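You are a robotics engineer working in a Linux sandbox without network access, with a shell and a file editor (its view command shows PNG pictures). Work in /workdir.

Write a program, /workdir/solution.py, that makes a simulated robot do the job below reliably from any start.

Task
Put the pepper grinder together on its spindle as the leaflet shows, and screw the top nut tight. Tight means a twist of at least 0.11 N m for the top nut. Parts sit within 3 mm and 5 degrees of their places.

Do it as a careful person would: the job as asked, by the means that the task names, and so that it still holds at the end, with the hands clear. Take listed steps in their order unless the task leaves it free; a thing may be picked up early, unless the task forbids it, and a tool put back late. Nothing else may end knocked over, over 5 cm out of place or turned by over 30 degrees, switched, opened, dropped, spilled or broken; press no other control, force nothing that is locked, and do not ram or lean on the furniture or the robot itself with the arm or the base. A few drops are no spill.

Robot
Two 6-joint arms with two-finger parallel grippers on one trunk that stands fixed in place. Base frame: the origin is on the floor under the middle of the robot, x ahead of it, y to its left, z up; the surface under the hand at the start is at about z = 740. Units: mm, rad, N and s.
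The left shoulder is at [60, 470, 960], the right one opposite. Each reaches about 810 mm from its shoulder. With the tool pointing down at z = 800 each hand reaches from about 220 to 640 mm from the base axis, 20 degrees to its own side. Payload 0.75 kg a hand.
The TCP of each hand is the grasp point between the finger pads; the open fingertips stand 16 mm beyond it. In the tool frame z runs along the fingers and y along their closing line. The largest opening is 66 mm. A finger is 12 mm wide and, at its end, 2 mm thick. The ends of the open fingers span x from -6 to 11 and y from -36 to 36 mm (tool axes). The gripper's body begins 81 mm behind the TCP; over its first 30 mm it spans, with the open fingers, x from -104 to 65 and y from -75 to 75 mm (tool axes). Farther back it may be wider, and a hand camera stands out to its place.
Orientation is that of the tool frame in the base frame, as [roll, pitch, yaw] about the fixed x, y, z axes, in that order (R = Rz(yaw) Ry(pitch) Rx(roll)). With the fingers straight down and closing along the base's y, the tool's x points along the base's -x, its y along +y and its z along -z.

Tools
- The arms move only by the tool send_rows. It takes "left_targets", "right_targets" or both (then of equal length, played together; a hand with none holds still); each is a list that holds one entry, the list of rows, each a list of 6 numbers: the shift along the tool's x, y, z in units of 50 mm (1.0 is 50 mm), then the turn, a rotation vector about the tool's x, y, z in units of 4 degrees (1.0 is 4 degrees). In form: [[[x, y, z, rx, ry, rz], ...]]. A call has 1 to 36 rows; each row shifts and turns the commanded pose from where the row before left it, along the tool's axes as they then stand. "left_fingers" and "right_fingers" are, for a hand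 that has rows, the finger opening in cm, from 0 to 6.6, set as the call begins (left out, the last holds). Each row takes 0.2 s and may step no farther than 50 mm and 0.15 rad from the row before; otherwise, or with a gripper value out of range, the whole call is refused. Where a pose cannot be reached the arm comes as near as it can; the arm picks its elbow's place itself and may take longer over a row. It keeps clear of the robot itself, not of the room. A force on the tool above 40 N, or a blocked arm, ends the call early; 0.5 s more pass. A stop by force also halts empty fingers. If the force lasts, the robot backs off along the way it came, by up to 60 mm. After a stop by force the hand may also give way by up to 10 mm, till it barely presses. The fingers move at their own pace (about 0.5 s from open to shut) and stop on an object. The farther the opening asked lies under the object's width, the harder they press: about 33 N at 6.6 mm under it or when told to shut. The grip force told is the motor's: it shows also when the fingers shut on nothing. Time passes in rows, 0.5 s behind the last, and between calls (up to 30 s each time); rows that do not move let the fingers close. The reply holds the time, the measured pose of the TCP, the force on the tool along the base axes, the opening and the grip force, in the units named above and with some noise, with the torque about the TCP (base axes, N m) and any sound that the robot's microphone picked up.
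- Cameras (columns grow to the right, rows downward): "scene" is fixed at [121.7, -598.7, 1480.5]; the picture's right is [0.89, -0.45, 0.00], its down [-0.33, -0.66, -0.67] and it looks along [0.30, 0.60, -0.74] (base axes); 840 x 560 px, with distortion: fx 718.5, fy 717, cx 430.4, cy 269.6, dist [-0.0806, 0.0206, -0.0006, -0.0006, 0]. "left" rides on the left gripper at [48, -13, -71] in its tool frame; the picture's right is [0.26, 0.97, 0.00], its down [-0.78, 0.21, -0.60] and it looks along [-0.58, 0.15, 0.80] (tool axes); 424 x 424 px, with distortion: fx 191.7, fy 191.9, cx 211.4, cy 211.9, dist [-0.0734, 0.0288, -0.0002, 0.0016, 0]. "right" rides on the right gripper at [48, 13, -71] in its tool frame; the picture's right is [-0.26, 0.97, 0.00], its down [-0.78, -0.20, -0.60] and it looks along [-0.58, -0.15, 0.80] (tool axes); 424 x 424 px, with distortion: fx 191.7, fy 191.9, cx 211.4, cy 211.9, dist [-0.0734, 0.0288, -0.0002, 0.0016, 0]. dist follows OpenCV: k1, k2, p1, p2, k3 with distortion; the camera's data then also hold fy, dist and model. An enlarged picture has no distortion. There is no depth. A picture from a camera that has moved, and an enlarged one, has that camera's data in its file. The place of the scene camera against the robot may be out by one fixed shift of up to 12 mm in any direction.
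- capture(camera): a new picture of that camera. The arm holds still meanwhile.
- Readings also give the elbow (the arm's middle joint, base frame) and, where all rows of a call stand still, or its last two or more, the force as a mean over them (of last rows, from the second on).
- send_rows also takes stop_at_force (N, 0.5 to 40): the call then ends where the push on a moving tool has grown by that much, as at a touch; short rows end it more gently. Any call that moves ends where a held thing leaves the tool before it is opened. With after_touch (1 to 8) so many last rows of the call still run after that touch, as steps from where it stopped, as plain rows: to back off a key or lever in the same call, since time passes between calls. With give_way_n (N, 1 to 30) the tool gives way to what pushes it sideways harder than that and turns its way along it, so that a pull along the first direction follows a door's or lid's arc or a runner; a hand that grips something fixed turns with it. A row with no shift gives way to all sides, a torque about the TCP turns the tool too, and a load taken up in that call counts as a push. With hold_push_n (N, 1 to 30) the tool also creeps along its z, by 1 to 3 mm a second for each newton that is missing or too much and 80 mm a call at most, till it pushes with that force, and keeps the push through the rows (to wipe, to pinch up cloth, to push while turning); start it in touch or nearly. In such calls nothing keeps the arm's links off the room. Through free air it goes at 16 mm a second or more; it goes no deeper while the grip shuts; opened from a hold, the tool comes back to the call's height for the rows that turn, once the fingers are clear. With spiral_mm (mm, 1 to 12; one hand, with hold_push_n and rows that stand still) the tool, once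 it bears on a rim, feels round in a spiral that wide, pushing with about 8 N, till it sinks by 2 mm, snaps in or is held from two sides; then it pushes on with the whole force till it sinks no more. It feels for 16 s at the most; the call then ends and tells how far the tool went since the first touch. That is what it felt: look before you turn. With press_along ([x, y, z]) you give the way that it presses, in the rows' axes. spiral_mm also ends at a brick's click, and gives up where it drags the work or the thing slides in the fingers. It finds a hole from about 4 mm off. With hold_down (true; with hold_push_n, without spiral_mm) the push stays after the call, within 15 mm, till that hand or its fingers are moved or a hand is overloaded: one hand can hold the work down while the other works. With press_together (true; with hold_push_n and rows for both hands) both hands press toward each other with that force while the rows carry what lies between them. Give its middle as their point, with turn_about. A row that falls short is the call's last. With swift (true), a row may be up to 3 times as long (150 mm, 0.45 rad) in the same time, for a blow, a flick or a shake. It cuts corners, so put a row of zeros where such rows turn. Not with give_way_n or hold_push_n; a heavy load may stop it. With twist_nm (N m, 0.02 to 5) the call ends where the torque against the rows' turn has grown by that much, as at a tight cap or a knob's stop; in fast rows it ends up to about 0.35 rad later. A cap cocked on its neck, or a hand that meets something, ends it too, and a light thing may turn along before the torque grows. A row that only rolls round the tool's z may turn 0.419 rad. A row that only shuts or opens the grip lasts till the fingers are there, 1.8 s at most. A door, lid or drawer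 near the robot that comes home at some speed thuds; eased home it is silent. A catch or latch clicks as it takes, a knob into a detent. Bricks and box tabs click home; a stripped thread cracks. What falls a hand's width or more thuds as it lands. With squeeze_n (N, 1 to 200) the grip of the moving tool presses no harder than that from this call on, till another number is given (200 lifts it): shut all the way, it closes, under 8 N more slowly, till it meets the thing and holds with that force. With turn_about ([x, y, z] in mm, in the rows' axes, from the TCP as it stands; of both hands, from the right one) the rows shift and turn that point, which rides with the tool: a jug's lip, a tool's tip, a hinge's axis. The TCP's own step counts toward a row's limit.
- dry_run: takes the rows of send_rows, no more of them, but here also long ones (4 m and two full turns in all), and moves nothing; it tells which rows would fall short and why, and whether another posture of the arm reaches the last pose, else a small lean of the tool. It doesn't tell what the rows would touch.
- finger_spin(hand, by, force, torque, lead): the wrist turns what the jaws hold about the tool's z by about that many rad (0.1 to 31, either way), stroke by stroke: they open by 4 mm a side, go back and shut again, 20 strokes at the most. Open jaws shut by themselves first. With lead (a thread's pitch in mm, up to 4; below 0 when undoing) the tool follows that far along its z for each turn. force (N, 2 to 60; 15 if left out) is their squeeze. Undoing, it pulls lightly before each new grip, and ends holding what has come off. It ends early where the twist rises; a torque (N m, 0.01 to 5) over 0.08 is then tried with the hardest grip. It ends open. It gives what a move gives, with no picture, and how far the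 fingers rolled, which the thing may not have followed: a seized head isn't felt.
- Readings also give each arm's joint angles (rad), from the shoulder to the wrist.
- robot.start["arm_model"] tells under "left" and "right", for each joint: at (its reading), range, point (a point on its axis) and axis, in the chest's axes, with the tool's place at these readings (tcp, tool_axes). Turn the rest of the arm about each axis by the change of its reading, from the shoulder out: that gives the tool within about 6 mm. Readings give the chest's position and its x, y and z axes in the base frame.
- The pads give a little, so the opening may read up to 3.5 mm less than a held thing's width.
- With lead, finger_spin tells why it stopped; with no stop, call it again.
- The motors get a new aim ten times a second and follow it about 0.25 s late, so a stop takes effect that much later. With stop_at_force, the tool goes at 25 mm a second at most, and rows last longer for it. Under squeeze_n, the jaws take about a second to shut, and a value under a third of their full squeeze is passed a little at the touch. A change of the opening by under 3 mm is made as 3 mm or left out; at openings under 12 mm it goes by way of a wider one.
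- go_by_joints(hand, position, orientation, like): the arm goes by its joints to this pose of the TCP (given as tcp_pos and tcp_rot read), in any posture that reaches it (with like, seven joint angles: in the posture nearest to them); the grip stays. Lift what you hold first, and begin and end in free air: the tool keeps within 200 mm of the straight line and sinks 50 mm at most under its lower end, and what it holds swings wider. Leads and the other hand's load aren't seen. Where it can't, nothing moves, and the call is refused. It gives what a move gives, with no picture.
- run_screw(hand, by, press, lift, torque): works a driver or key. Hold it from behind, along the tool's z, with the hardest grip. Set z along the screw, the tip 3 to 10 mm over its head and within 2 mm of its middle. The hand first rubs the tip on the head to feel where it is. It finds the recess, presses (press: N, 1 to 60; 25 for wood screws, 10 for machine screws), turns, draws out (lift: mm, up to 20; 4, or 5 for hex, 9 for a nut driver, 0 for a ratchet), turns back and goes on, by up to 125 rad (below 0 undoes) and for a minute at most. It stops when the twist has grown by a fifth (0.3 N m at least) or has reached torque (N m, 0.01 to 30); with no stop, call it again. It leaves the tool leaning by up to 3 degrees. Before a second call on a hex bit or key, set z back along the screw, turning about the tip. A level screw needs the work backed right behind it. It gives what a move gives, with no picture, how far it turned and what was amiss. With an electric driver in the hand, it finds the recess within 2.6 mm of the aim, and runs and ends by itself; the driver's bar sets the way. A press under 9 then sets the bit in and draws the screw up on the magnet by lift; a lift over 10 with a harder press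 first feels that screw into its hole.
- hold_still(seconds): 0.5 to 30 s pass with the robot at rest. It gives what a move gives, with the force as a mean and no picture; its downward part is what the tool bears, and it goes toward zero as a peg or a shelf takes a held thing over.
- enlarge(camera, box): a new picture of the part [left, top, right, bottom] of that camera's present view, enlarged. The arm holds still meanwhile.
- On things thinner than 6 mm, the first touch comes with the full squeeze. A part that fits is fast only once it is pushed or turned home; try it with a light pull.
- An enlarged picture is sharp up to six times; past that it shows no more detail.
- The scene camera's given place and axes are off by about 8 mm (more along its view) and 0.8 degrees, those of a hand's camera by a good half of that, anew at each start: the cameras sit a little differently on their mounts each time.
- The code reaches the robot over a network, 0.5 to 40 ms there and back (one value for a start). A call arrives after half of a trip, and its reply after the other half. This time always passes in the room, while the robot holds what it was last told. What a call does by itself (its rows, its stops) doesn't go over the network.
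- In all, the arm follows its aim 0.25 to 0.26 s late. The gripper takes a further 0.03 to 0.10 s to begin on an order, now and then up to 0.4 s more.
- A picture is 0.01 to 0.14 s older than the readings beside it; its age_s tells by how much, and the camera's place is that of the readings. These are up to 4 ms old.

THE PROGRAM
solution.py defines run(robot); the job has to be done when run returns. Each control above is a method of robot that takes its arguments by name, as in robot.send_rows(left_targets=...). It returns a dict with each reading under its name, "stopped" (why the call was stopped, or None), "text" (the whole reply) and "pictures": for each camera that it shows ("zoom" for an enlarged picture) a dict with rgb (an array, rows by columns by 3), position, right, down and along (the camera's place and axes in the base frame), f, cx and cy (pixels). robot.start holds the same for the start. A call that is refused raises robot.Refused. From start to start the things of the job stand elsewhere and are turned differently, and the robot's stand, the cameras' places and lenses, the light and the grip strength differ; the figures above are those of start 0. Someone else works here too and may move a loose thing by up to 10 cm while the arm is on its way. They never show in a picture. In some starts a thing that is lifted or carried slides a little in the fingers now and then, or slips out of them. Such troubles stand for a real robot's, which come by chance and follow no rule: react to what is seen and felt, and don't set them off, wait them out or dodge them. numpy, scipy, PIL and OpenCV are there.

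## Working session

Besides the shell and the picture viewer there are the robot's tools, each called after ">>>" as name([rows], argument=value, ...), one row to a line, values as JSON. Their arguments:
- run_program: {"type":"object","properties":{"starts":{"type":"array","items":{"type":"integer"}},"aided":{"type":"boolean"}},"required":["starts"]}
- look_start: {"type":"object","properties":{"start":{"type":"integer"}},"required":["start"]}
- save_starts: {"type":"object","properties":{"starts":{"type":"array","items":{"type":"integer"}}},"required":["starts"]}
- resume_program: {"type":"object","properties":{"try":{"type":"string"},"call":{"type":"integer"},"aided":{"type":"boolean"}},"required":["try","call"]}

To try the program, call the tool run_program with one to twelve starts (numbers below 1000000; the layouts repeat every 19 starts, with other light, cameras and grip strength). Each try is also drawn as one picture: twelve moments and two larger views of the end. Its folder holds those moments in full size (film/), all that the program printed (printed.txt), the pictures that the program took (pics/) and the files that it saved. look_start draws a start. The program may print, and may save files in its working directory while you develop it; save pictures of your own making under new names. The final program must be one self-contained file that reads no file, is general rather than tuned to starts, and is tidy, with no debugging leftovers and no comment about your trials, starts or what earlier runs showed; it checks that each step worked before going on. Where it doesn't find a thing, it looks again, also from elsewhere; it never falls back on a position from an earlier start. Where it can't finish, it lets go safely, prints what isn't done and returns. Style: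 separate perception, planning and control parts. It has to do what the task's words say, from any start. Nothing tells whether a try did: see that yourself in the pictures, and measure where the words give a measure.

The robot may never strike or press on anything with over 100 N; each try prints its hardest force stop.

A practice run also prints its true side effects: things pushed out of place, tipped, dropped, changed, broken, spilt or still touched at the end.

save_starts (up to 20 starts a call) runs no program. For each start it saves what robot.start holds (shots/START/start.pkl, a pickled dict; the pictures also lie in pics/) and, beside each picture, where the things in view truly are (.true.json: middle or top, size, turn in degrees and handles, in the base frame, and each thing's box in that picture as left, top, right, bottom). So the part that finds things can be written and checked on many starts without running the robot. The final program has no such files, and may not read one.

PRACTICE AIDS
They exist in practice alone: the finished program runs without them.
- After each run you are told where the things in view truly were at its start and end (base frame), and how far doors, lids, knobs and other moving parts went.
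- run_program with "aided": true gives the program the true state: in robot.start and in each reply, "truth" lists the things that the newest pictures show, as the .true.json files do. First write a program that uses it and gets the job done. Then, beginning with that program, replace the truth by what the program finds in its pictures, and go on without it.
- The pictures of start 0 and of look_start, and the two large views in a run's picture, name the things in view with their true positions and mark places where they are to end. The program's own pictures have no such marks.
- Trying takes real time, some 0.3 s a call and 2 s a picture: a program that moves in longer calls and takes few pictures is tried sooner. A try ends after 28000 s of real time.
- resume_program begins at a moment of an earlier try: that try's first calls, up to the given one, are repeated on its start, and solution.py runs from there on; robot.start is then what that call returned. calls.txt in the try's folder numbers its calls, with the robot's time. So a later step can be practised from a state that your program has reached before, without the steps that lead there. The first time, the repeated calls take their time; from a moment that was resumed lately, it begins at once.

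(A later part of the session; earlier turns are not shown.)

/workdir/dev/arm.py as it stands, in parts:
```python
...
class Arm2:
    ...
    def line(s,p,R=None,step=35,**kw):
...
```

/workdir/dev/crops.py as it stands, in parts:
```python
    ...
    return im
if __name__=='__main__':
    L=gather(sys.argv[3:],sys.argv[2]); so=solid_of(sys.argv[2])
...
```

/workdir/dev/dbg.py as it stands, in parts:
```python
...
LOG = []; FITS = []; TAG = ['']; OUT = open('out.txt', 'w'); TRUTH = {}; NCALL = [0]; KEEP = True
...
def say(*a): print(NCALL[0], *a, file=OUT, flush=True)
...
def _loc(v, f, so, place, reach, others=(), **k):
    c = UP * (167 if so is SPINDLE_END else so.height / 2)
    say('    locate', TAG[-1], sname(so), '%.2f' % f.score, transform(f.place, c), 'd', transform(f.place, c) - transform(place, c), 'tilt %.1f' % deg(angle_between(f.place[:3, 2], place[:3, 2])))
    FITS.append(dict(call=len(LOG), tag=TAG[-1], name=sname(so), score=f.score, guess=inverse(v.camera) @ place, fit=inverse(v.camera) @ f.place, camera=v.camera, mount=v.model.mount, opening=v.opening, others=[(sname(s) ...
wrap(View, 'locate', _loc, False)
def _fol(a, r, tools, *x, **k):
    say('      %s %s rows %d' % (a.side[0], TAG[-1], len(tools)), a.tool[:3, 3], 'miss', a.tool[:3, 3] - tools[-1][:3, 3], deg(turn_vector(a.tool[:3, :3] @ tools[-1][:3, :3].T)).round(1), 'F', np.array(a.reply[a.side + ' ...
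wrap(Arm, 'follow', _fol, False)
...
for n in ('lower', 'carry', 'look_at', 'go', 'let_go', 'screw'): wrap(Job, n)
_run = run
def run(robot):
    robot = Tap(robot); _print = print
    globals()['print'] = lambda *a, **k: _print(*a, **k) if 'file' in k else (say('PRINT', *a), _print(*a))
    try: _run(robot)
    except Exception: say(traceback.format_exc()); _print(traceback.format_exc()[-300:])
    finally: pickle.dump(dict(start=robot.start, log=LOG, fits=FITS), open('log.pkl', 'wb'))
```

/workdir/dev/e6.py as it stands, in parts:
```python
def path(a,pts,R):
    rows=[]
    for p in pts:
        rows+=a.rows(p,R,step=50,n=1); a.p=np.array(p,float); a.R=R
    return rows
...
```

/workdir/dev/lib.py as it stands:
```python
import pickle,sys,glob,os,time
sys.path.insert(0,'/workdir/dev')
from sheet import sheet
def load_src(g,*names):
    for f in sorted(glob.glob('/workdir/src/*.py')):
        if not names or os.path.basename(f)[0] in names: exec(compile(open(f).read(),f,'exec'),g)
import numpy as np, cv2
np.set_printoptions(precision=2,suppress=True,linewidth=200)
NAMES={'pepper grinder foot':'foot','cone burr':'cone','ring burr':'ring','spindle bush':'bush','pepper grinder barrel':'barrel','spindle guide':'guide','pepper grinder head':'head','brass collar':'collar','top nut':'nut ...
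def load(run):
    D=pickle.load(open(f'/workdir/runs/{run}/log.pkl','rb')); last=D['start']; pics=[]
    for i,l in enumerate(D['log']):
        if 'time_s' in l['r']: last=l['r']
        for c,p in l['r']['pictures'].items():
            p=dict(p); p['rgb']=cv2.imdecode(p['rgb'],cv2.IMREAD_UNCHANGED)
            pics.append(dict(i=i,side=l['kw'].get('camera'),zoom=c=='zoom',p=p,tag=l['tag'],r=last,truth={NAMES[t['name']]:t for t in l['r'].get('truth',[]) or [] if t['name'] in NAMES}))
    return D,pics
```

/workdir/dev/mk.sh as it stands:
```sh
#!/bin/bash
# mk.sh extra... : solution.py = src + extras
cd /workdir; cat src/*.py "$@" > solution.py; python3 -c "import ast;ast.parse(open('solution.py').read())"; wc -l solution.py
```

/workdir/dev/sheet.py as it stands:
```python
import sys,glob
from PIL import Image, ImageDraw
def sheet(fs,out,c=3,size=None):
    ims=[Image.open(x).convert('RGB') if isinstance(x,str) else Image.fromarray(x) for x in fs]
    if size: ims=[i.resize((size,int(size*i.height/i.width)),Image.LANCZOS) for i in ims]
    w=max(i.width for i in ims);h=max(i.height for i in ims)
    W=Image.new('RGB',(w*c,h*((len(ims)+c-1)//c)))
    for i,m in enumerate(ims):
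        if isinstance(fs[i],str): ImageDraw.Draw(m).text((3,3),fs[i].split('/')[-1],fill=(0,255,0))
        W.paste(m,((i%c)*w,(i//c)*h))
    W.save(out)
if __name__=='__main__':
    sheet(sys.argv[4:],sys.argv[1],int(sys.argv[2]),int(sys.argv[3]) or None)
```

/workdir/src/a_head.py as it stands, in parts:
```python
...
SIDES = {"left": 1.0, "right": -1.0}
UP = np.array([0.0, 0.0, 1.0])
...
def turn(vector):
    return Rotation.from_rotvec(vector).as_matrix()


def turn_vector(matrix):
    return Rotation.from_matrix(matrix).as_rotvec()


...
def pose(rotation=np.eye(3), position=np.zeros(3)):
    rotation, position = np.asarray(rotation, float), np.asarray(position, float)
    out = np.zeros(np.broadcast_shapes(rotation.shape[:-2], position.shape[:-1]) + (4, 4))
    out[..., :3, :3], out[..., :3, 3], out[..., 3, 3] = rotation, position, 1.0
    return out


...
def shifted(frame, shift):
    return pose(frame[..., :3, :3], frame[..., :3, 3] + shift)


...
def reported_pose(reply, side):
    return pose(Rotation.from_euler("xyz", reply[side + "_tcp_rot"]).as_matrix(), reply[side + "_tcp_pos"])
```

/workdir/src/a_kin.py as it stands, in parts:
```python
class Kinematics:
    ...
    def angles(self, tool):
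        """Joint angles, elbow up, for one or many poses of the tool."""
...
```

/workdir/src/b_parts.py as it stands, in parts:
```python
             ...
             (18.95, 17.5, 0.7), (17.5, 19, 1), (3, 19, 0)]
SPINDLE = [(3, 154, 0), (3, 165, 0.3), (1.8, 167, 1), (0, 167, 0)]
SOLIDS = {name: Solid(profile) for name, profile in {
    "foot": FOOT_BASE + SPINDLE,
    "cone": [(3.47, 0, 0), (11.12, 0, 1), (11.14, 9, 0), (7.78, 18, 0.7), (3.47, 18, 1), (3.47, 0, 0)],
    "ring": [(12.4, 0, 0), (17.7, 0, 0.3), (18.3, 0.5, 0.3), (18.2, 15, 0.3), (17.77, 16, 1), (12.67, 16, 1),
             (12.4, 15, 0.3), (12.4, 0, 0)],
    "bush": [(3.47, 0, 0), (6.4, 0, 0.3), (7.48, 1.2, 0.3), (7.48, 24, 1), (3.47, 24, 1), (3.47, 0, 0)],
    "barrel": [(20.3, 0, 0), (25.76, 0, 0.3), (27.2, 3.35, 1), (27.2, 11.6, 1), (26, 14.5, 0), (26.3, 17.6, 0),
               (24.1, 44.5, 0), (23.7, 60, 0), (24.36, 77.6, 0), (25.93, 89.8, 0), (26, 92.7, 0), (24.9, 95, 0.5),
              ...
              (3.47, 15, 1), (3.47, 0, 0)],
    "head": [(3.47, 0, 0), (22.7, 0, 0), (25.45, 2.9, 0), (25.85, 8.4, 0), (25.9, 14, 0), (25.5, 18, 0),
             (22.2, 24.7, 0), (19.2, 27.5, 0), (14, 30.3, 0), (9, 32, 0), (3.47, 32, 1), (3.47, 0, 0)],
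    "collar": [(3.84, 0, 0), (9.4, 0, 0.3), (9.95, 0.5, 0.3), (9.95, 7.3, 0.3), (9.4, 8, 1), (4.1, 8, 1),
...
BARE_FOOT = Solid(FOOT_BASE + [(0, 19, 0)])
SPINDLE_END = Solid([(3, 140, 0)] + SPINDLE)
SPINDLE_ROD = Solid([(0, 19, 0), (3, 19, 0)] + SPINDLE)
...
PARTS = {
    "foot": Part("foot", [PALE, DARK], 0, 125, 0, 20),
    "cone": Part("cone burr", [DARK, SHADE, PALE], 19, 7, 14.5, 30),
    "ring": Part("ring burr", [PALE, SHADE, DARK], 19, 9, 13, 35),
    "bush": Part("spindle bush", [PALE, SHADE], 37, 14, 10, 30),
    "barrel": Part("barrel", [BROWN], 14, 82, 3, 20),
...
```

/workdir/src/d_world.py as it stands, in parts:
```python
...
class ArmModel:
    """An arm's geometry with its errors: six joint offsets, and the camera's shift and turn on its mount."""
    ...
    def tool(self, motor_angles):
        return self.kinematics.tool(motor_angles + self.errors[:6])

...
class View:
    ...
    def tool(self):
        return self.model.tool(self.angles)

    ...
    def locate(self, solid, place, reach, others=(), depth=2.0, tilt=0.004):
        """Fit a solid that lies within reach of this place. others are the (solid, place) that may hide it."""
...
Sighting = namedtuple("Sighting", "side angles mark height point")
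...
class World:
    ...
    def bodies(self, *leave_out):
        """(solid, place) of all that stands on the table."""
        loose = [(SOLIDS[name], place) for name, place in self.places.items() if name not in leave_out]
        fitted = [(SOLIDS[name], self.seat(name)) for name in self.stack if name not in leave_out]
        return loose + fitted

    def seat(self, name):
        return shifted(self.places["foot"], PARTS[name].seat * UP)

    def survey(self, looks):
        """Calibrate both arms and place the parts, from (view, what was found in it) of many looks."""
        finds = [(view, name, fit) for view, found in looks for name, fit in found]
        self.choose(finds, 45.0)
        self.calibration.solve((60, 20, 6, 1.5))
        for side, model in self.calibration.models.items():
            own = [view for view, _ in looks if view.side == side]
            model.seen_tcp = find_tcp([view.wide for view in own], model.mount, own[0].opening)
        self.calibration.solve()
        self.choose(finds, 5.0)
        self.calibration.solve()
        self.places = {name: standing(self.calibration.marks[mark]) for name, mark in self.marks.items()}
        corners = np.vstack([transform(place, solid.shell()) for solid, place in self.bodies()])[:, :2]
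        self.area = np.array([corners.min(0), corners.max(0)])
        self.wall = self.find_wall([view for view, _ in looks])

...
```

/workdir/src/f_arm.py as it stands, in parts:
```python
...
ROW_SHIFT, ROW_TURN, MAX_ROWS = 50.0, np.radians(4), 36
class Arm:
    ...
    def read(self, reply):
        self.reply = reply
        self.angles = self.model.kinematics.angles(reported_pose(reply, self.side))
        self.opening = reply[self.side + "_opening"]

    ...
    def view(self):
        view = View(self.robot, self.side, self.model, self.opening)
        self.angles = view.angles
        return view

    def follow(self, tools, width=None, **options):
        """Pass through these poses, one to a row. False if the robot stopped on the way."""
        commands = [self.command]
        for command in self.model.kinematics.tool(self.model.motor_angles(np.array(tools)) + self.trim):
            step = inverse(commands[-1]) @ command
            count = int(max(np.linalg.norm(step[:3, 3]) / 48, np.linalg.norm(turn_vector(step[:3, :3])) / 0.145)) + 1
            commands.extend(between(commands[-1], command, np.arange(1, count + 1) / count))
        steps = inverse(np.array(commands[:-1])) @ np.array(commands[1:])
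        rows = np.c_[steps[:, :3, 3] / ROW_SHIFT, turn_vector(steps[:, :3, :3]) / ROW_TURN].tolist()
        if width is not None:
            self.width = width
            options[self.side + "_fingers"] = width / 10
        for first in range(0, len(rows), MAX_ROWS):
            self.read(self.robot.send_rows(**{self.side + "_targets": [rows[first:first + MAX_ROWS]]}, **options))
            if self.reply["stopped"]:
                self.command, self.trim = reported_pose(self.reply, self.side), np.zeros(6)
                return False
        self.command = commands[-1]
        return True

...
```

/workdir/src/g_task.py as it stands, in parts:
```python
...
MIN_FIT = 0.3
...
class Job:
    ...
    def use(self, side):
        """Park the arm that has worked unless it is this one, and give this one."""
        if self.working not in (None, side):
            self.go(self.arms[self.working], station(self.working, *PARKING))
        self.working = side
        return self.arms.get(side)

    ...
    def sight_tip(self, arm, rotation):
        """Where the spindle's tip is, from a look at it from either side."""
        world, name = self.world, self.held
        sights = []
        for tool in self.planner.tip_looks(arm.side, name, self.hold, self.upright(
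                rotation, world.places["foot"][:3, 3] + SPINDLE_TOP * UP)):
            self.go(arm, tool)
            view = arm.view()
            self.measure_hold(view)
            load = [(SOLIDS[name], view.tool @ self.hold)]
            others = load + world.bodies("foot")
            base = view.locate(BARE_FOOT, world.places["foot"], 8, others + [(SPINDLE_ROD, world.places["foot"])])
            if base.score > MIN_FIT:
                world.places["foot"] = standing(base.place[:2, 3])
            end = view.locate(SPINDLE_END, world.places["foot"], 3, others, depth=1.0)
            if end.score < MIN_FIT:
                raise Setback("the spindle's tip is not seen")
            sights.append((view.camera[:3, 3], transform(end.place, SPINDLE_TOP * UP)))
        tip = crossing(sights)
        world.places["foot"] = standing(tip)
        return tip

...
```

```bash
cd /workdir && python3 - <<'E'
import re
p='src/b_parts.py'; s=open(p).read()
s=s.replace('SPINDLE = [(3, 154, 0), (3, 165, 0.3), (1.8, 167, 1), (0, 167, 0)]','SPINDLE = [(2.98, 154.2, 1), (2.96, 165.5, 0), (1.98, 167, 1), (0, 167, 0)]')
s=s.replace('''"ring": [(12.4, 0, 0), (17.7, 0, 0.3), (18.3, 0.5, 0.3), (18.2, 15, 0.3), (17.77, 16, 1), (12.67, 16, 1),
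             (12.4, 15, 0.3), (12.4, 0, 0)],''','''"ring": [(12.1, 0, 0), (17.7, 0, 0.3), (18.33, 0.5, 0.3), (18.33, 15.35, 0.3), (17.77, 16, 1), (12.72, 16, 1),
             (12.1, 15.35, 0.3), (12.1, 0, 0)],''')
s=s.replace('''"bush": [(3.47, 0, 0), (6.4, 0, 0.3), (7.48, 1.2, 0.3), (7.48, 24, 1), (3.47, 24, 1), (3.47, 0, 0)],''','''"bush": [(3.5, 0, 0), (7, 0, 0.3), (7.5, 0.5, 0.3), (7.47, 23.4, 1), (6.85, 24, 0.5), (4.1, 24, 0.7),
             (3.5, 23.4, 0.7), (3.5, 0, 0)],''')
s=s.replace('''(25.76, 0, 0.3), (27.2, 3.35, 1), (27.2, 11.6, 1), (26, 14.5, 0), (26.3, 17.6, 0),''','''(25.76, 0, 0.3), (27.15, 3, 1), (27.25, 12.3, 1), (26.25, 14.5, 0), (26.3, 17.5, 0),''')
s=s.replace('''"head": [(3.47, 0, 0), (22.7, 0, 0), (25.45, 2.9, 0), (25.85, 8.4, 0), (25.9, 14, 0), (25.5, 18, 0),
             (22.2, 24.7, 0), (19.2, 27.5, 0), (14, 30.3, 0), (9, 32, 0), (3.47, 32, 1), (3.47, 0, 0)],''','''"head": [(3.45, 0, 0), (22.7, 0, 0), (25.4, 3.2, 0), (26, 8.6, 0), (25.85, 14, 0), (25.4, 18.1, 0),
             (21.9, 25, 0), (19.2, 27.4, 0), (14.4, 30.5, 0), (9, 32, 0), (3.45, 32, 1), (3.45, 0, 0)],''')
open(p,'w').write(s)
p='src/g_task.py'; s=open(p).read()
old=s[s.index('            base = view.locate(BARE_FOOT'):s.index('            end = view.locate(SPINDLE_END')]
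new='''            mark = world.landmark()
            body = view.locate(BARE_FOOT if mark == "foot" else SOLIDS[mark], world.seat(mark), 10,
                               load + world.bodies(mark, "foot") + [(SPINDLE_ROD, world.places["foot"])], depth=3.0)
            if body.score > MIN_FIT:
                world.places["foot"] = shifted(pose(position=body.place[:3, 3]), -PARTS[mark].seat * UP)
'''
s=s.replace(old,new)
open(p,'w').write(s)
p='src/d_world.py'; s=open(p).read()
s=s.replace('''    def survey(self, looks):''','''    def landmark(self):
        """The part by which the grinder is best seen from above."""
        return [name for name in ["foot"] + self.stack if SOLIDS[name].radius > 20][-1]

    def survey(self, looks):''')
open(p,'w').write(s)
p='dev/dbg.py'; s=open(p).read()
s=s.replace('''_run = run
''','''def snap(j, what):
    w = j.world; c = w.calibration
    pickle.dump(dict(what=what, models={s: (m.errors, m.seen_tcp) for s, m in c.models.items()}, cal=(c.marks, [tuple(x) for x in c.sightings]),
        world={k: v for k, v in vars(w).items() if k != 'calibration'},
        arms={s: {k: v for k, v in vars(a).items() if k not in ('robot', 'model', 'reply')} for s, a in j.arms.items()},
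        job={k: v for k, v in vars(j).items() if k not in ('robot', 'world', 'planner', 'arms')}), open('snap_%d.pkl' % NCALL[0], 'wb'))
    say('SNAP', what[0])
def restore(robot, run, call):
    D = pickle.load(open('/workdir/runs/%s/log.pkl' % run, 'rb')); S = pickle.load(open('/workdir/runs/%s/snap_%d.pkl' % (run, call), 'rb'))
    robot.start = D['start']; j = Job(robot); c = j.world.calibration; NCALL[0] = call
    for s, m in c.models.items(): m.errors, m.seen_tcp = S['models'][s]
    c.marks, c.sightings = S['cal'][0], [Sighting(*x) for x in S['cal'][1]]
    vars(j.world).update(S['world']); vars(j).update(S['job'])
    for s, a in j.arms.items(): vars(a).update(S['arms'][s])
    return j, S['what']
def before(name, what):
    f = getattr(Job, name)
    def g(j, *a): snap(j, what(*a)); return f(j, *a)
    setattr(Job, name, g)
before('attempt', lambda n, *a: (n,))
before('screw', lambda arm, rot: ('screw', arm.side, rot))
_run = run
''')
s=s.replace("    try: _run(robot)\n","    try: globals().get('experiment', _run)(robot)\n")
s=s.replace("FITS.append(dict(call=len(LOG),","FITS.append(dict(call=len(LOG), n=NCALL[0],")
open(p,'w').write(s)
E
dev/mk.sh dev/dbg.py
```

```text
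1460 solution.py
```

>>> run_program(starts=[0,3,5,11], aided=true)

```text
start 0: the program ran to its end; ended at 285 s after 367 calls; force stops 0; side effects: pm ring is still touched; picture: runs/013_start0/film.png
truly, at the start (base frame, mm): pepper grinder foot middle [365.0, -232.0, 823.0], turned 71.0 degrees; cone burr middle [375.0, 82.0, 749.0], turned -31.0 degrees; ring burr middle [383.0, 151.0, 748.0], turned 47.0 degrees; spindle bush middle [439.0, 180.0, 752.0], turned -103.0 degrees; pepper grinder barrel middle [354.0, -19.0, 787.0], turned 121.0 degrees; spindle guide middle [459.0, -281.0, 747.0], turned -118.0 degrees; pepper grinder head middle [455.0, -135.0, 756.0], turned -163.0 degrees; brass collar middle [534.0, 24.0, 744.0], turned -46.0 degrees; top nut middle [462.0, -17.0, 750.0], turned 127.0 degrees; leaflet middle [674.0, -165.0, 873.0], turned -90.0 degrees
truly, at the end (base frame, mm): pepper grinder foot middle [418.0, 35.0, 823.0], turned 55.0 degrees; cone burr middle [419.0, 36.0, 768.0], turned -72.0 degrees; ring burr middle [417.0, 36.0, 922.0], turned -54.0 degrees; spindle bush middle [439.0, 180.0, 752.0], turned -103.0 degrees; pepper grinder barrel middle [354.0, -19.0, 787.0], turned 121.0 degrees; spindle guide middle [459.0, -281.0, 747.0], turned -118.0 degrees; pepper grinder head middle [455.0, -135.0, 756.0], turned -163.0 degrees; brass collar middle [534.0, 24.0, 744.0], turned -46.0 degrees; top nut middle [462.0, -17.0, 750.0], turned 127.0 degrees; leaflet middle [674.0, -165.0, 873.0], turned -90.0 degrees; leaflet middle [666.0, 260.0, 873.0], turned 90.0 degrees
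ring burr: it did not go onto the spindle
Not done: held

start 3: the program ran to its end; ended at 346 s after 413 calls; force stops 0; side effects: pm guide is still touched; picture: runs/013_start3/film.png
truly, at the start (base frame, mm): pepper grinder foot middle [451.0, -107.0, 823.0], turned 143.0 degrees; cone burr middle [337.0, -277.0, 749.0], turned -127.0 degrees; ring burr middle [452.0, 137.0, 748.0], turned -158.0 degrees; spindle bush middle [345.0, -21.0, 752.0], turned -116.0 degrees; pepper grinder barrel middle [332.0, 124.0, 787.0], turned -81.0 degrees; spindle guide middle [342.0, -117.0, 747.0], turned 50.0 degrees; pepper grinder head middle [408.0, 24.0, 756.0], turned 157.0 degrees; brass collar middle [479.0, -4.0, 744.0], turned 5.0 degrees; top nut middle [428.0, -315.0, 750.0], turned -94.0 degrees; leaflet middle [674.0, -115.0, 873.0], turned -90.0 degrees; leaflet middle [666.0, 310.0, 873.0], turned 90.0 degrees
truly, at the end (base frame, mm): pepper grinder foot middle [451.0, -107.0, 823.0], turned 143.0 degrees; cone burr middle [450.0, -107.0, 768.0], turned -87.0 degrees; ring burr middle [450.0, -107.0, 767.0], turned -130.0 degrees; spindle bush middle [451.0, -107.0, 789.0], turned -66.0 degrees; pepper grinder barrel middle [451.0, -107.0, 801.0], turned -129.0 degrees; spindle guide middle [450.0, -110.0, 927.0], turned 90.0 degrees; pepper grinder head middle [408.0, 24.0, 756.0], turned 157.0 degrees; brass collar middle [479.0, -4.0, 744.0], turned 5.0 degrees; top nut middle [428.0, -315.0, 750.0], turned -94.0 degrees; leaflet middle [674.0, -115.0, 873.0], turned -90.0 degrees
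spindle guide: it did not go onto the spindle
Not done: held

start 5: the program ran to its end; ended at 271 s after 298 calls; force stops 0; side effects: none; picture: runs/013_start5/film.png
truly, at the start (base frame, mm): pepper grinder foot middle [476.0, -84.0, 823.0], turned 37.0 degrees; cone burr middle [307.0, 53.0, 749.0], turned 55.0 degrees; ring burr middle [390.0, -54.0, 748.0], turned -144.0 degrees; spindle bush middle [445.0, 101.0, 752.0], turned -66.0 degrees; pepper grinder barrel middle [399.0, 20.0, 787.0], turned -18.0 degrees; spindle guide middle [502.0, -241.0, 747.0], turned 34.0 degrees; pepper grinder head middle [364.0, 158.0, 756.0], turned 125.0 degrees; brass collar middle [381.0, -119.0, 744.0], turned 158.0 degrees; top nut middle [391.0, -325.0, 750.0], turned -14.0 degrees; leaflet middle [674.0, -115.0, 873.0], turned -90.0 degrees; leaflet middle [666.0, 310.0, 873.0], turned 90.0 degrees
truly, at the end (base frame, mm): pepper grinder foot middle [326.0, -19.0, 823.0], turned 58.0 degrees; pepper grinder barrel middle [333.0, -25.0, 819.0], turned 20.0 degrees; spindle guide middle [440.0, -295.0, 747.0], turned 34.0 degrees; brass collar middle [381.0, -119.0, 744.0], turned 158.0 degrees; top nut middle [391.0, -325.0, 750.0], turned -14.0 degrees; leaflet middle [674.0, -115.0, 873.0], turned -90.0 degrees; fountain auger middle [835.0, -40.0, 829.0], turned 90.0 degrees
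spindle guide: it is not where it was
spindle guide: it is not where it was
spindle guide: it is not where it was
spindle guide: it is not where it was
spindle guide: it is not where it was
spindle guide: it is not where it was
Not done: the spindle guide could not be put in its place

start 11: the program ran to its end; ended at 378 s after 413 calls; force stops 0; side effects: pm nut is still touched; picture: runs/013_start11/film.png
truly, at the start (base frame, mm): pepper grinder foot middle [429.0, 18.0, 823.0], turned 94.0 degrees; cone burr middle [354.0, 116.0, 749.0], turned -3.0 degrees; ring burr middle [331.0, -205.0, 748.0], turned -64.0 degrees; spindle bush middle [438.0, 168.0, 752.0], turned 38.0 degrees; pepper grinder barrel middle [416.0, 239.0, 787.0], turned 176.0 degrees; spindle guide middle [453.0, -69.0, 747.0], turned -119.0 degrees; pepper grinder head middle [524.0, 306.0, 756.0], turned 79.0 degrees; brass collar middle [489.0, 154.0, 744.0], turned -25.0 degrees; top nut middle [461.0, 93.0, 750.0], turned -100.0 degrees; leaflet middle [674.0, -15.0, 873.0], turned -90.0 degrees; leaflet middle [666.0, 410.0, 873.0], turned 90.0 degrees
truly, at the end (base frame, mm): pepper grinder foot middle [338.0, 5.0, 823.0], turned 84.0 degrees; pepper grinder barrel middle [339.0, 5.0, 801.0], turned -179.0 degrees; spindle guide middle [339.0, 5.0, 849.0], turned -81.0 degrees; pepper grinder head middle [338.0, 4.0, 873.0], turned 3.0 degrees; brass collar middle [338.0, 5.0, 893.0], turned -16.0 degrees; top nut middle [326.0, -21.0, 938.0], turned -120.0 degrees; leaflet middle [674.0, -15.0, 873.0], turned -90.0 degrees
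Not done: nut
```

```bash
cd /workdir && awk '/PICKED ring/{f=1} f' runs/013_start0/out.txt | head -48 | cut -c1-170; echo ======; awk '/PICKED guide/{f=1} f' runs/013_start3/out.txt | head -40 | cut -c1-170
```

```text
278 PICKED ring left tilt 35 yaw 20 grip at [ 1.13  0.18 12.14] axis [-0.57 -0.   -0.82] ([383.0, 153.0, 771.0], 1)
279       l go rows 26 [395.25  26.56 947.82] miss [-0.24  1.68 -0.86] [-0.1  0.6  0.5] F [-10.   8.  -1.] op 34.3
281     locate measure_hold ring 0.86 [396.2   19.53 935.52] d [-0.07 -0.94 -0.16] tilt 0.4
281     hold [ 0.45  0.1  12.81] [-34.62  -0.63]
282     locate sight_tip base 0.64 [419.93  33.84 748.86] d [-0.7  -0.04 -0.64] tilt 0.1
283     locate sight_tip tip 0.86 [420.27  34.5  906.78] d [0.35 0.66 0.42] tilt 0.2
284       l go rows 5 [444.04  40.19 947.11] miss [-1.45  0.31 -1.42] [-0.1  0.5  0.4] F [-13.   8.  -1.] op 34.3
286     locate measure_hold ring 0.85 [445.42  33.09 933.73] d [ 0.04  0.17 -1.57] tilt 3.2
286     hold [ 1.45  0.16 14.03] [-37.8   -0.18]
287     locate sight_tip base 0.61 [420.22  33.59 749.14] d [ 0.3  -0.25  0.28] tilt 0.1
288     locate sight_tip tip 0.74 [420.74  33.45 906.12] d [ 0.53 -0.14 -0.51] tilt 0.4
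288   TIP [420.67  33.53 905.99] ([418.0, 35.0, 823.0], 0)
289       l enter rows 6 [420.78  39.41 935.19] miss [ 0.25 -1.57 -1.77] [-0.   0.7  0. ] F [ 6. -5.  1.] op 34.3
290       l settle rows 5 [421.02  42.75 928.81] miss [ 0.48  1.76 -0.14] [ 0.   0.1 -0.2] F [ 7. -6.  2.] op 34.3
291       l enter rows 2 [421.85  41.92 928.13] miss [1.31 0.93 3.17] [-0.2 -0.2 -0.1] F [ 4. -3.  3.] op 34.3
292       l enter rows 2 [421.41  42.03 926.82] miss [0.87 1.04 4.36] [-0.4 -0.3 -0.2] F [ 3. -1.  2.] op 34.3
293       l enter rows 2 [421.08  42.14 924.92] miss [0.54 1.15 4.96] [-0.3 -0.3 -0.3] F [ 2. -2.  4.] op 34.3
294       l enter rows 4 [419.77  43.97 936.73] miss [ -0.77   2.98 -15.23] [0.8 1.1 0.2] F [ 2. -2. -7.] op 34.3
294   ENTER ring False
295       l go rows 4 [397.59  26.19 937.96] miss [  2.05   0.21 -12.07] [ 0.5  1.4 -0.1] F [ 14. -10.  -3.] op 34.3
297     locate measure_hold ring 0.85 [398.2   18.89 924.33] d [-0.01  0.08  0.01] tilt 0.0
297     hold [ 1.51  0.16 13.97] [-37.84  -0.15]
298     locate sight_tip base 0.49 [420.14  33.59 748.58] d [-0.53  0.06 -0.92] tilt 0.0
299     locate sight_tip tip 0.80 [420.46  34.41 906.51] d [0.33 0.82 0.42] tilt 0.2
300       l go rows 5 [443.88  41.33 948.71] miss [-1.66  0.34 -1.2 ] [-0.2  0.4  0.3] F [-12.  10.  -3.] op 34.3
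302     locate measure_hold ring 0.85 [445.03  33.75 935.28] d [-0.01 -0.04  0.  ] tilt 0.0
302     hold [ 1.47  0.15 13.99] [-37.82  -0.15]
303     locate sight_tip base 0.22 [420.23  33.91 749.  ] d [0.09 0.33 0.42] tilt 0.0
304     locate sight_tip tip 0.88 [420.96  34.62 906.61] d [0.82 1.04 0.53] tilt 0.2
304   TIP [420.73  33.79 905.95] ([418.0, 35.0, 823.0], 0)
305       l enter rows 6 [420.66  40.93 933.88] miss [ 0.06 -0.27 -3.03] [-0.1  0.6 -0.1] F [ 7. -4.  1.] op 34.3
306       l settle rows 5 [421.85  42.29 930.41] miss [1.24 1.09 1.5 ] [ 0.1 -0.2  0.2] F [ 7. -5.  1.] op 34.3
307       l settle rows 5 [421.31  41.09 931.47] miss [ 0.7  -0.11  2.56] [-0.2 -0.2 -0. ] F [ 4. -1.  3.] op 34.3
308       l settle rows 5 [419.98  41.52 929.97] miss [-0.62  0.32  1.05] [-0.2 -0.1 -0.1] F [ 3. -2.  3.] op 34.3
309       l enter rows 2 [420.23  41.21 928.77] miss [-0.37  0.01  3.86] [-0.4 -0.3  0. ] F [ 2. -1.  4.] op 34.3
310       l enter rows 2 [420.7   40.7  927.07] miss [ 0.09 -0.5   4.66] [-0.4 -0.3 -0. ] F [ 2. -1.  3.] op 34.3
311       l enter rows 2 [420.25  41.33 924.16] miss [-0.35  0.12  4.24] [-0.3 -0.3 -0.1] F [0. 1. 3.] op 34.3
312       l enter rows 4 [418.94  42.47 935.44] miss [ -1.67   1.26 -16.47] [0.8 1.2 0.1] F [ 2. -1. -8.] op 34.3
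312   ENTER ring False
313       l go rows 4 [397.29  27.69 937.91] miss [  1.68   1.49 -12.1 ] [ 0.5  0.9 -0.2] F [ 13. -11.  -2.] op 34.3
315     locate measure_hold ring 0.84 [397.96  20.31 924.31] d [0.01 0.04 0.  ] tilt 0.0
315     hold [ 1.5   0.16 13.97] [-37.83  -0.14]
316     locate sight_tip base 0.49 [419.87  33.62 748.57] d [-0.86 -0.17 -0.93] tilt 0.0
317     locate sight_tip tip 0.82 [420.21  34.35 906.34] d [0.35 0.73 0.27] tilt 0.2
318       l go rows 5 [444.4   42.34 949.08] miss [-1.2   1.13 -0.83] [-0.2  0.5  0.2] F [-13.   9.  -2.] op 34.3
320     locate measure_hold ring 0.85 [445.53  34.82 935.55] d [-0.   -0.03 -0.01] tilt 0.0
320     hold [ 1.48  0.16 14.  ] [-37.82  -0.13]
321     locate sight_tip base 0.23 [420.08  34.4  749.91] d [0.21 0.78 1.33] tilt 0.0
======
318 PICKED guide right tilt 20 yaw -0 grip at [ 1.81  0.38 13.61] axis [-0.34  0.   -0.94] ([338.0, -123.0, 769.0], 2)
319       r go rows 17 [445.21 -77.62 956.58] miss [-3.03 -0.49  2.57] [-0.4 -0.  -0. ] F [ -9. -10.  -2.] op 47.5
321     locate measure_hold guide 0.81 [447.54 -76.22 938.82] d [ 0.01 -0.01 -0.  ] tilt 0.1
321     hold [ 1.81  0.38 13.61] [-19.98   0.36]
322     locate sight_tip barrel 0.65 [ 454.29 -103.74  801.13] d [-0.51 -0.04 -0.37] tilt 0.2
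323     locate sight_tip tip 0.64 [ 454.9  -103.86  907.08] d [0.72 0.04 0.45] tilt 0.4
324       r go rows 5 [ 467.8  -123.68  945.76] miss [-1.09  1.4  -8.04] [-1.   1.3  0.2] F [12. 11.  0.] op 47.5
326     locate measure_hold guide 0.89 [ 469.73 -122.61  928.17] d [ 0.02  0.   -0.02] tilt 0.1
326     hold [ 1.8   0.37 13.63] [-19.95   0.41]
327     locate sight_tip barrel 0.68 [ 454.32 -104.1   801.34] d [ 0.15 -0.2   0.21] tilt 0.4
328     locate sight_tip tip 0.61 [ 455.45 -103.76  906.31] d [ 1.26  0.65 -0.53] tilt 0.3
328   TIP [ 455.39 -103.8   906.39] ([451.0, -107.0, 823.0], 0)
329       r enter rows 6 [ 452.55 -104.01  942.58] miss [-0.86  2.04  1.26] [-0.5  0.6  0.3] F [5. 6. 3.] op 47.5
330       r settle rows 5 [ 452.36 -106.48  931.4 ] miss [-1.06 -0.43 -1.92] [-0.   0.1 -0.2] F [6. 8. 2.] op 47.5
331       r settle rows 5 [ 453.32 -107.    933.85] miss [-0.1  -0.95  0.53] [-0.2 -0.3  0.1] F [6. 6. 2.] op 47.5
332       r settle rows 5 [ 454.02 -105.9   936.49] miss [0.6  0.15 3.17] [ 0.  -0.4  0.2] F [5. 4. 2.] op 47.5
333       r settle rows 5 [ 452.99 -106.37  934.07] miss [-0.42 -0.32  0.76] [ 0.3  0.  -0. ] F [5. 5. 2.] op 47.5
334       r enter rows 3 [ 453.1  -106.25  932.32] miss [-0.31 -0.2   3.01] [ 0.6 -0.2  0.1] F [3. 4. 3.] op 47.5
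335       r enter rows 2 [ 453.03 -106.28  930.91] miss [-0.39 -0.23  4.09] [ 0.6 -0.2 -0.1] F [0. 0. 4.] op 47.5
336       r enter rows 2 [ 453.59 -106.25  929.62] miss [ 0.18 -0.2   5.3 ] [ 0.8 -0.4 -0.1] F [1. 1. 4.] op 47.5
337       r enter rows 4 [ 451.76 -107.54  941.13] miss [ -1.65  -1.49 -15.18] [-0.6  1.1  0.1] F [ 2.  2. -7.] op 47.5
337   ENTER guide False
338       r go rows 4 [448.49 -79.66 956.15] miss [-0.35 -2.41  2.06] [-0.3  0.3  0.2] F [-10. -12.  -2.] op 47.5
340     locate measure_hold guide 0.86 [450.88 -78.19 938.76] d [-0.01  0.    0.  ] tilt 0.0
340     hold [ 1.81  0.37 13.63] [-19.97   0.36]
341     locate sight_tip barrel 0.67 [ 454.47 -103.86  801.47] d [-0.92 -0.06 -0.03] tilt 0.3
342     locate sight_tip tip 0.61 [ 455.09 -103.92  907.44] d [0.77 0.1  0.47] tilt 0.4
343       r go rows 5 [ 479.52 -113.65  953.48] miss [-1.45  1.91 -0.28] [-0.4  0.3  0.3] F [4. 4. 2.] op 47.5
345     locate measure_hold guide 0.88 [ 481.89 -112.5   935.86] d [ 0.01 -0.01  0.01] tilt 0.1
345     hold [ 1.81  0.36 13.62] [-19.96   0.43]
346     locate sight_tip barrel 0.68 [ 454.65 -103.78  801.41] d [ 0.32  0.24 -0.07] tilt 0.1
347     locate sight_tip tip 0.66 [ 455.23 -104.13  907.36] d [ 0.52 -0.32  0.45] tilt 0.3
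347   TIP [ 455.37 -103.9   906.97] ([451.0, -107.0, 823.0], 0)
348       r enter rows 6 [ 452.76 -105.42  941.77] miss [-0.64  0.72 -0.11] [-0.6  0.6  0.1] F [6. 6. 1.] op 47.5
349       r settle rows 5 [ 452.43 -105.54  933.72] miss [-0.98  0.61 -0.16] [-0.   0.1  0.1] F [7. 7. 1.] op 47.5
350       r settle rows 5 [ 453.93 -106.18  934.4 ] miss [ 0.53 -0.03  0.52] [ 0.  -0.1 -0. ] F [5. 6. 1.] op 47.5
351       r settle rows 5 [ 454.04 -106.08  935.32] miss [0.64 0.07 1.43] [ 0.1 -0.2  0.1] F [6. 6. 3.] op 47.5
352       r settle rows 5 [ 453.35 -106.39  933.5 ] miss [-0.06 -0.24 -0.38] [ 0.  -0.1  0. ] F [6. 6. 2.] op 47.5
353       r enter rows 3 [ 453.34 -106.68  931.11] miss [-0.06 -0.53  1.22] [ 0.2 -0.3 -0.1] F [5. 6. 3.] op 47.5
354       r enter rows 2 [ 453.77 -106.21  931.12] miss [ 0.37 -0.06  3.73] [ 0.3 -0.5 -0.1] F [3. 2. 3.] op 47.5
```

```bash
cd /workdir && awk '/PICKED barrel/{f=1} f' runs/013_start5/out.txt | head -42 | cut -c1-170; grep -E "PICKED|SEAT" runs/013_start5/out.txt | cut -c1-150
```

```text
259 PICKED barrel left tilt 20 yaw -100 grip at [ 3.   -0.34  0.81] axis [-0.33  0.   -0.94] ([392.0, 26.0, 802.0], 2)
260       l go rows 19 [ 332.11  -70.89 1017.33] miss [-0.57  1.18  4.6 ] [-0.5 -0.1 -0.1] F [ 1. -3.  5.] op 50.3
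262     locate measure_hold barrel 0.81 [331.21 -70.29 981.12] d [ 0.    0.   -0.02] tilt 0.0
262     hold [ 2.99 -0.34  0.83] [-19.56   0.09]
263     locate sight_tip base 0.53 [330.04 -19.59 750.94] d [-0.21 -1.03  1.44] tilt 0.0
263     locate sight_tip tip 0.82 [330.91 -19.78 909.33] d [ 0.86 -0.2   0.88] tilt 0.0
264       l go rows 5 [361.49 -20.91 999.06] miss [  0.52   0.18 -13.75] [1.  0.6 0.1] F [ 13. -21.   3.] op 50.3
266     locate measure_hold barrel 0.80 [360.12 -19.15 962.95] d [ 0. -0. -0.] tilt 0.0
266     hold [ 2.99 -0.33  0.84] [-19.56   0.1 ]
267     locate sight_tip base 0.77 [330.32 -19.43 750.26] d [ 0.28  0.15 -0.68] tilt 0.1
268     locate sight_tip tip 0.79 [331.5  -19.42 908.03] d [1.19 0.02 0.27] tilt 0.3
268   TIP [331.53 -19.74 907.3 ] ([326.0, -19.0, 823.0], 0)
269       l enter rows 6 [332.19 -21.12 988.75] miss [ -0.89   0.65 -12.34] [ 0.9  0.6 -0.1] F [ 11. -19.   3.] op 50.3
270       l settle rows 5 [333.58 -22.1  994.66] miss [ 0.49 -0.32  1.56] [-0.1 -0.   0.2] F [ 10. -16.   3.] op 50.3
271       l settle rows 5 [333.67 -20.89 992.66] miss [ 0.58  0.88 -0.44] [ 0.  -0.2  0.1] F [ 10. -18.   2.] op 50.3
272       l enter rows 2 [333.96 -21.47 991.08] miss [0.87 0.3  1.99] [-0.2 -0.3  0.1] F [ 10. -15.   3.] op 50.3
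273       l enter rows 2 [333.95 -21.66 989.19] miss [0.87 0.11 2.6 ] [-0.3 -0.4  0.1] F [  7. -13.   3.] op 50.3
274       l enter rows 2 [333.75 -21.15 985.98] miss [0.66 0.62 1.89] [-0.2 -0.3  0.1] F [  7. -16.   3.] op 50.3
274   ENTER barrel True
275       l lower rows 5 [333.61 -21.56 969.15] miss [0.52 0.21 9.22] [-0.8 -0.7  0. ] F [ 5. -8.  4.] op 50.3
276     heard: thud
276       l let_go rows 2 [333.51 -21.56 968.95] miss [0.42 0.21 9.02] [-0.8 -0.7  0.2] F [ 2. -3.  2.] op 66.0
277       l let_go rows 1 [333.5  -21.63 964.68] miss [ 0.41  0.14 12.38] [-1.1 -0.8  0. ] F [ 1. -1.  2.] op 66.0
279     locate check_seat barrel 0.32 [330.32 -19.06 802.16] d [-1.22  0.68  0.66] tilt 0.0
279 SEAT barrel ([333.0, -25.0, 819.0], 10) ([326.0, -19.0, 823.0], 0)
279 SNAP guide
280       l go rows 14 [ 278.71  451.34 1044.02] miss [-1.29  1.34 -5.98] [-0.8  0.5 -0. ] F [ 2. -1. -3.] op 66.0
281       r go rows 12 [ 499.9  -241.47  807.2 ] miss [-2.17 -1.38  1.86] [ 0.3  0.5 -0.3] F [-8. -5.  4.] op 66.0
283     locate look_at guide 0.05 [ 505.25 -240.06  747.31] d [ 0.31  0.53 -0.19] tilt 0.0
283 PRINT spindle guide: it is not where it was
284       r go rows 3 [ 500.19 -241.47  807.09] miss [-1.88 -1.38  1.75] [ 0.2  0.4 -0.2] F [-3. -2.  3.] op 66.0
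286     locate look_at guide 0.05 [ 504.86 -238.66  748.52] d [-0.08  1.93  1.02] tilt 0.0
286 PRINT spindle guide: it is not where it was
287       r go rows 3 [ 500.29 -241.37  807.09] miss [-1.78 -1.28  1.75] [ 0.2  0.4 -0.2] F [-4. -4.  3.] op 66.0
289     locate look_at guide 0.05 [ 504.83 -241.82  749.12] d [-0.1  -1.23  1.62] tilt 0.0
289 PRINT spindle guide: it is not where it was
290       r go rows 3 [ 500.39 -241.47  807.2 ] miss [-1.68 -1.38  1.86] [ 0.2  0.4 -0.2] F [-4. -3.  3.] op 66.0
292     locate look_at guide 0.04 [ 505.79 -238.46  748.76] d [0.85 2.13 1.26] tilt 0.0
292 PRINT spindle guide: it is not where it was
293       r go rows 3 [ 500.5  -241.28  807.2 ] miss [-1.57 -1.19  1.86] [ 0.3  0.3 -0.2] F [-6. -4.  2.] op 66.0
295     locate look_at guide 0.05 [ 504.56 -238.12  749.17] d [-0.37  2.48  1.67] tilt 0.0
295 PRINT spindle guide: it is not where it was
133 PICKED foot right tilt 20 yaw 40 grip at [ 1.08  0.14 -1.41] axis [-0.34 -0.01 -0.94] ([470.0, -88.0, 832.0], 1)
154 PICKED cone left tilt 30 yaw -90 grip at [ 4.82 -0.3  13.41] axis [-0.5   0.01 -0.87] ([307.0, 53.0, 774.0], 0)
178 SEAT cone ([327.0, -19.0, 768.0], 0) ([326.0, -19.0, 823.0], 0)
189 PICKED ring right tilt 35 yaw 110 grip at [ 2.25  0.46 11.61] axis [-0.58  0.   -0.82] ([389.0, -55.0, 770.0], 1)
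213 SEAT ring ([326.0, -20.0, 767.0], 0) ([326.0, -19.0, 823.0], 0)
226 PICKED bush left tilt 30 yaw -110 grip at [ 3.1  -0.16  9.54] axis [-0.5   0.01 -0.87] ([444.0, 102.0, 773.0], 1)
250 SEAT bush ([327.0, -18.0, 789.0], 0) ([326.0, -19.0, 823.0], 0)
259 PICKED barrel left tilt 20 yaw -100 grip at [ 3.   -0.34  0.81] axis [-0.33  0.   -0.94] ([392.0, 26.0, 802.0], 2)
279 SEAT barrel ([333.0, -25.0, 819.0], 10) ([326.0, -19.0, 823.0], 0)
```

```bash
cd /workdir && cat > dev/lag.py <<'E'
import sys; sys.path.insert(0,'/workdir/dev')
from lib import *
load_src(globals())
import matplotlib; matplotlib.use('Agg'); import matplotlib.pyplot as plt
def track(run):
    D=pickle.load(open(f'/workdir/runs/{run}/log.pkl','rb')); out=[]
    K={s:ArmModel(D['start'],s).kinematics for s in SIDES}; C={s:reported_pose(D['start'],s) for s in SIDES}; last={s:K[s].angles(C[s]) for s in SIDES}
    for i,l in enumerate(D['log']):
        if l['name']!='send_rows': continue
        for s in SIDES:
            if s+'_targets' in l['kw']:
                cs=[C[s]]
                for r in l['kw'][s+'_targets'][0]: cs.append(cs[-1]@pose(turn(np.array(r[3:])*ROW_TURN),np.array(r[:3])*50))
                C[s]=cs[-1]; q=K[s].angles(reported_pose(l['r'],s)); qc=K[s].angles(np.array(cs))
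                out.append(dict(i=i+1,side=s,tag=l['tag'],q=q,qc=qc,dq=q-last[s],K=K[s],F=np.array(l['r'][s+'_contact_force']),T=np.array(l['r'][s+'_torque']),op=l['r'][s+'_opening'])); last[s]=q
    return out
def jac(K,q):
    t=K.tool(q); J=np.zeros((6,6))
    for j in range(6):
        u=K.tool(q+1e-5*np.eye(6)[j]); J[:3,j]=(u[:3,3]-t[:3,3])/1e-5/1000; J[3:,j]=turn_vector(u[:3,:3]@t[:3,:3].T)/1e-5
    return J
if __name__=='__main__':
    runs=sys.argv[1:]; fig,ax=plt.subplots(len(runs),6,figsize=(22,3.3*len(runs)),squeeze=False)
    for a,run in zip(ax,runs):
        T=track(run)
        for s,c in (('left','b'),('right','r')):
            t=[x for x in T if x['side']==s]
            m=np.degrees([x['qc'][-1]-x['q'] for x in t]); tau=np.array([-jac(x['K'],x['q']).T@np.r_[x['F'],x['T']] for x in t])
            for j in range(6): a[j].plot(m[:,j],tau[:,j],c+'.',ms=4); a[j].grid(True); a[j].set_title('%s j%d'%(run,j))
            print(run,s,np.percentile(m,[2,98],axis=0).T.round(2).tolist())
    plt.tight_layout(); plt.savefig('/workdir/view/a.png',dpi=75)
E
OMP_NUM_THREADS=1 python3 dev/lag.py 013_start0 013_start3 013_start5 013_start11
```

```text
Traceback (most recent call last):
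  File "/workdir/dev/lag.py", line 4, in <module>
    import matplotlib; matplotlib.use('Agg'); import matplotlib.pyplot as plt
    ^^^^^^^^^^^^^^^^^
ModuleNotFoundError: No module named 'matplotlib'
```

```bash
cd /workdir && cat > dev/plot.py <<'E'
import numpy as np, cv2
def scatter(series,title='',size=(300,240),lines=False):
    w,h=size; im=np.full((h,w,3),255,np.uint8); X=np.concatenate([np.ravel(s[0]) for s in series]); Y=np.concatenate([np.ravel(s[1]) for s in series])
    x0,x1,y0,y1=X.min(),X.max(),Y.min(),Y.max(); fx=lambda x:(15+(x-x0)/(x1-x0+1e-9)*(w-30)); fy=lambda y:(h-20-(y-y0)/(y1-y0+1e-9)*(h-40))
    cv2.line(im,(int(fx(0)),0),(int(fx(0)),h),(200,200,200)); cv2.line(im,(0,int(fy(0))),(w,int(fy(0))),(200,200,200))
    for x,y,c in series:
        p=np.c_[fx(np.ravel(x)),fy(np.ravel(y))].astype(np.int32)
        for a in p: cv2.circle(im,tuple(map(int,a)),1,c,-1)
        if lines: cv2.polylines(im,[p],False,c,1)
    cv2.putText(im,title,(3,12),0,.4,(0,0,0)); cv2.putText(im,'x %.2f..%.2f y %.2f..%.2f'%(x0,x1,y0,y1),(3,h-5),0,.4,(0,0,0)); cv2.rectangle(im,(0,0),(w-1,h-1),(0,0,0))
    return im
E
python3 - <<'E'
p='/workdir/dev/lag.py'; s=open(p).read()
s=s.replace("import matplotlib; matplotlib.use('Agg'); import matplotlib.pyplot as plt","from plot import scatter")
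s=s[:s.index("if __name__")]+'''if __name__=='__main__':
    ims=[]
    for run in sys.argv[1:]:
        T=track(run); S=[[] for j in range(6)]
        for s,c in (('left',(0,0,255)),('right',(255,0,0))):
            t=[x for x in T if x['side']==s]
            m=np.degrees([x['qc'][-1]-x['q'] for x in t]); tau=np.array([-jac(x['K'],x['q']).T@np.r_[x['F'],x['T']] for x in t])
            for j in range(6): S[j].append((m[:,j],tau[:,j],c))
            print(run,s,np.percentile(m,[2,98],axis=0).T.round(2).tolist())
        ims+=[scatter(S[j],'%s j%d miss deg / torque'%(run[4:],j)) for j in range(6)]
    sheet(ims,'/workdir/view/a.png',6)
'''
open(p,'w').write(s)
E
OMP_NUM_THREADS=1 python3 dev/lag.py 013_start0 013_start3 013_start5 013_start11
```

```text
013_start0 left [[-0.53, 0.16], [-1.65, 0.62], [-0.78, 0.92], [-0.01, 1.06], [-0.94, 0.45], [-0.91, 0.28]]
013_start0 right [[-0.2, 0.3], [-1.6, 0.62], [-0.91, 0.68], [-0.68, 0.47], [-0.97, 0.53], [-0.52, 0.84]]
013_start3 left [[-0.56, 0.25], [-2.35, 0.74], [-1.01, 2.1], [-0.39, 0.83], [-1.25, 0.59], [-0.52, 0.54]]
013_start3 right [[-0.35, 0.25], [-1.52, 0.83], [-0.59, 1.19], [-0.53, 0.63], [-1.5, 0.29], [-0.79, 0.74]]
013_start5 left [[-0.65, 0.26], [-1.3, 0.76], [-1.2, 0.47], [-0.81, 0.82], [-0.57, 0.7], [-0.76, 0.79]]
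013_start5 right [[-0.18, 0.42], [-1.63, 0.48], [-0.78, 0.72], [-0.78, 0.45], [-0.76, 0.5], [-0.41, 0.61]]
013_start11 left [[-0.28, 0.38], [-1.97, 0.5], [-0.69, 1.31], [-0.59, 0.76], [-1.11, 0.47], [-0.73, 0.44]]
013_start11 right [[-0.36, 0.79], [-1.41, 0.93], [-1.0, 0.94], [-0.96, 0.34], [-0.78, 0.49], [-0.65, 1.05]]
```

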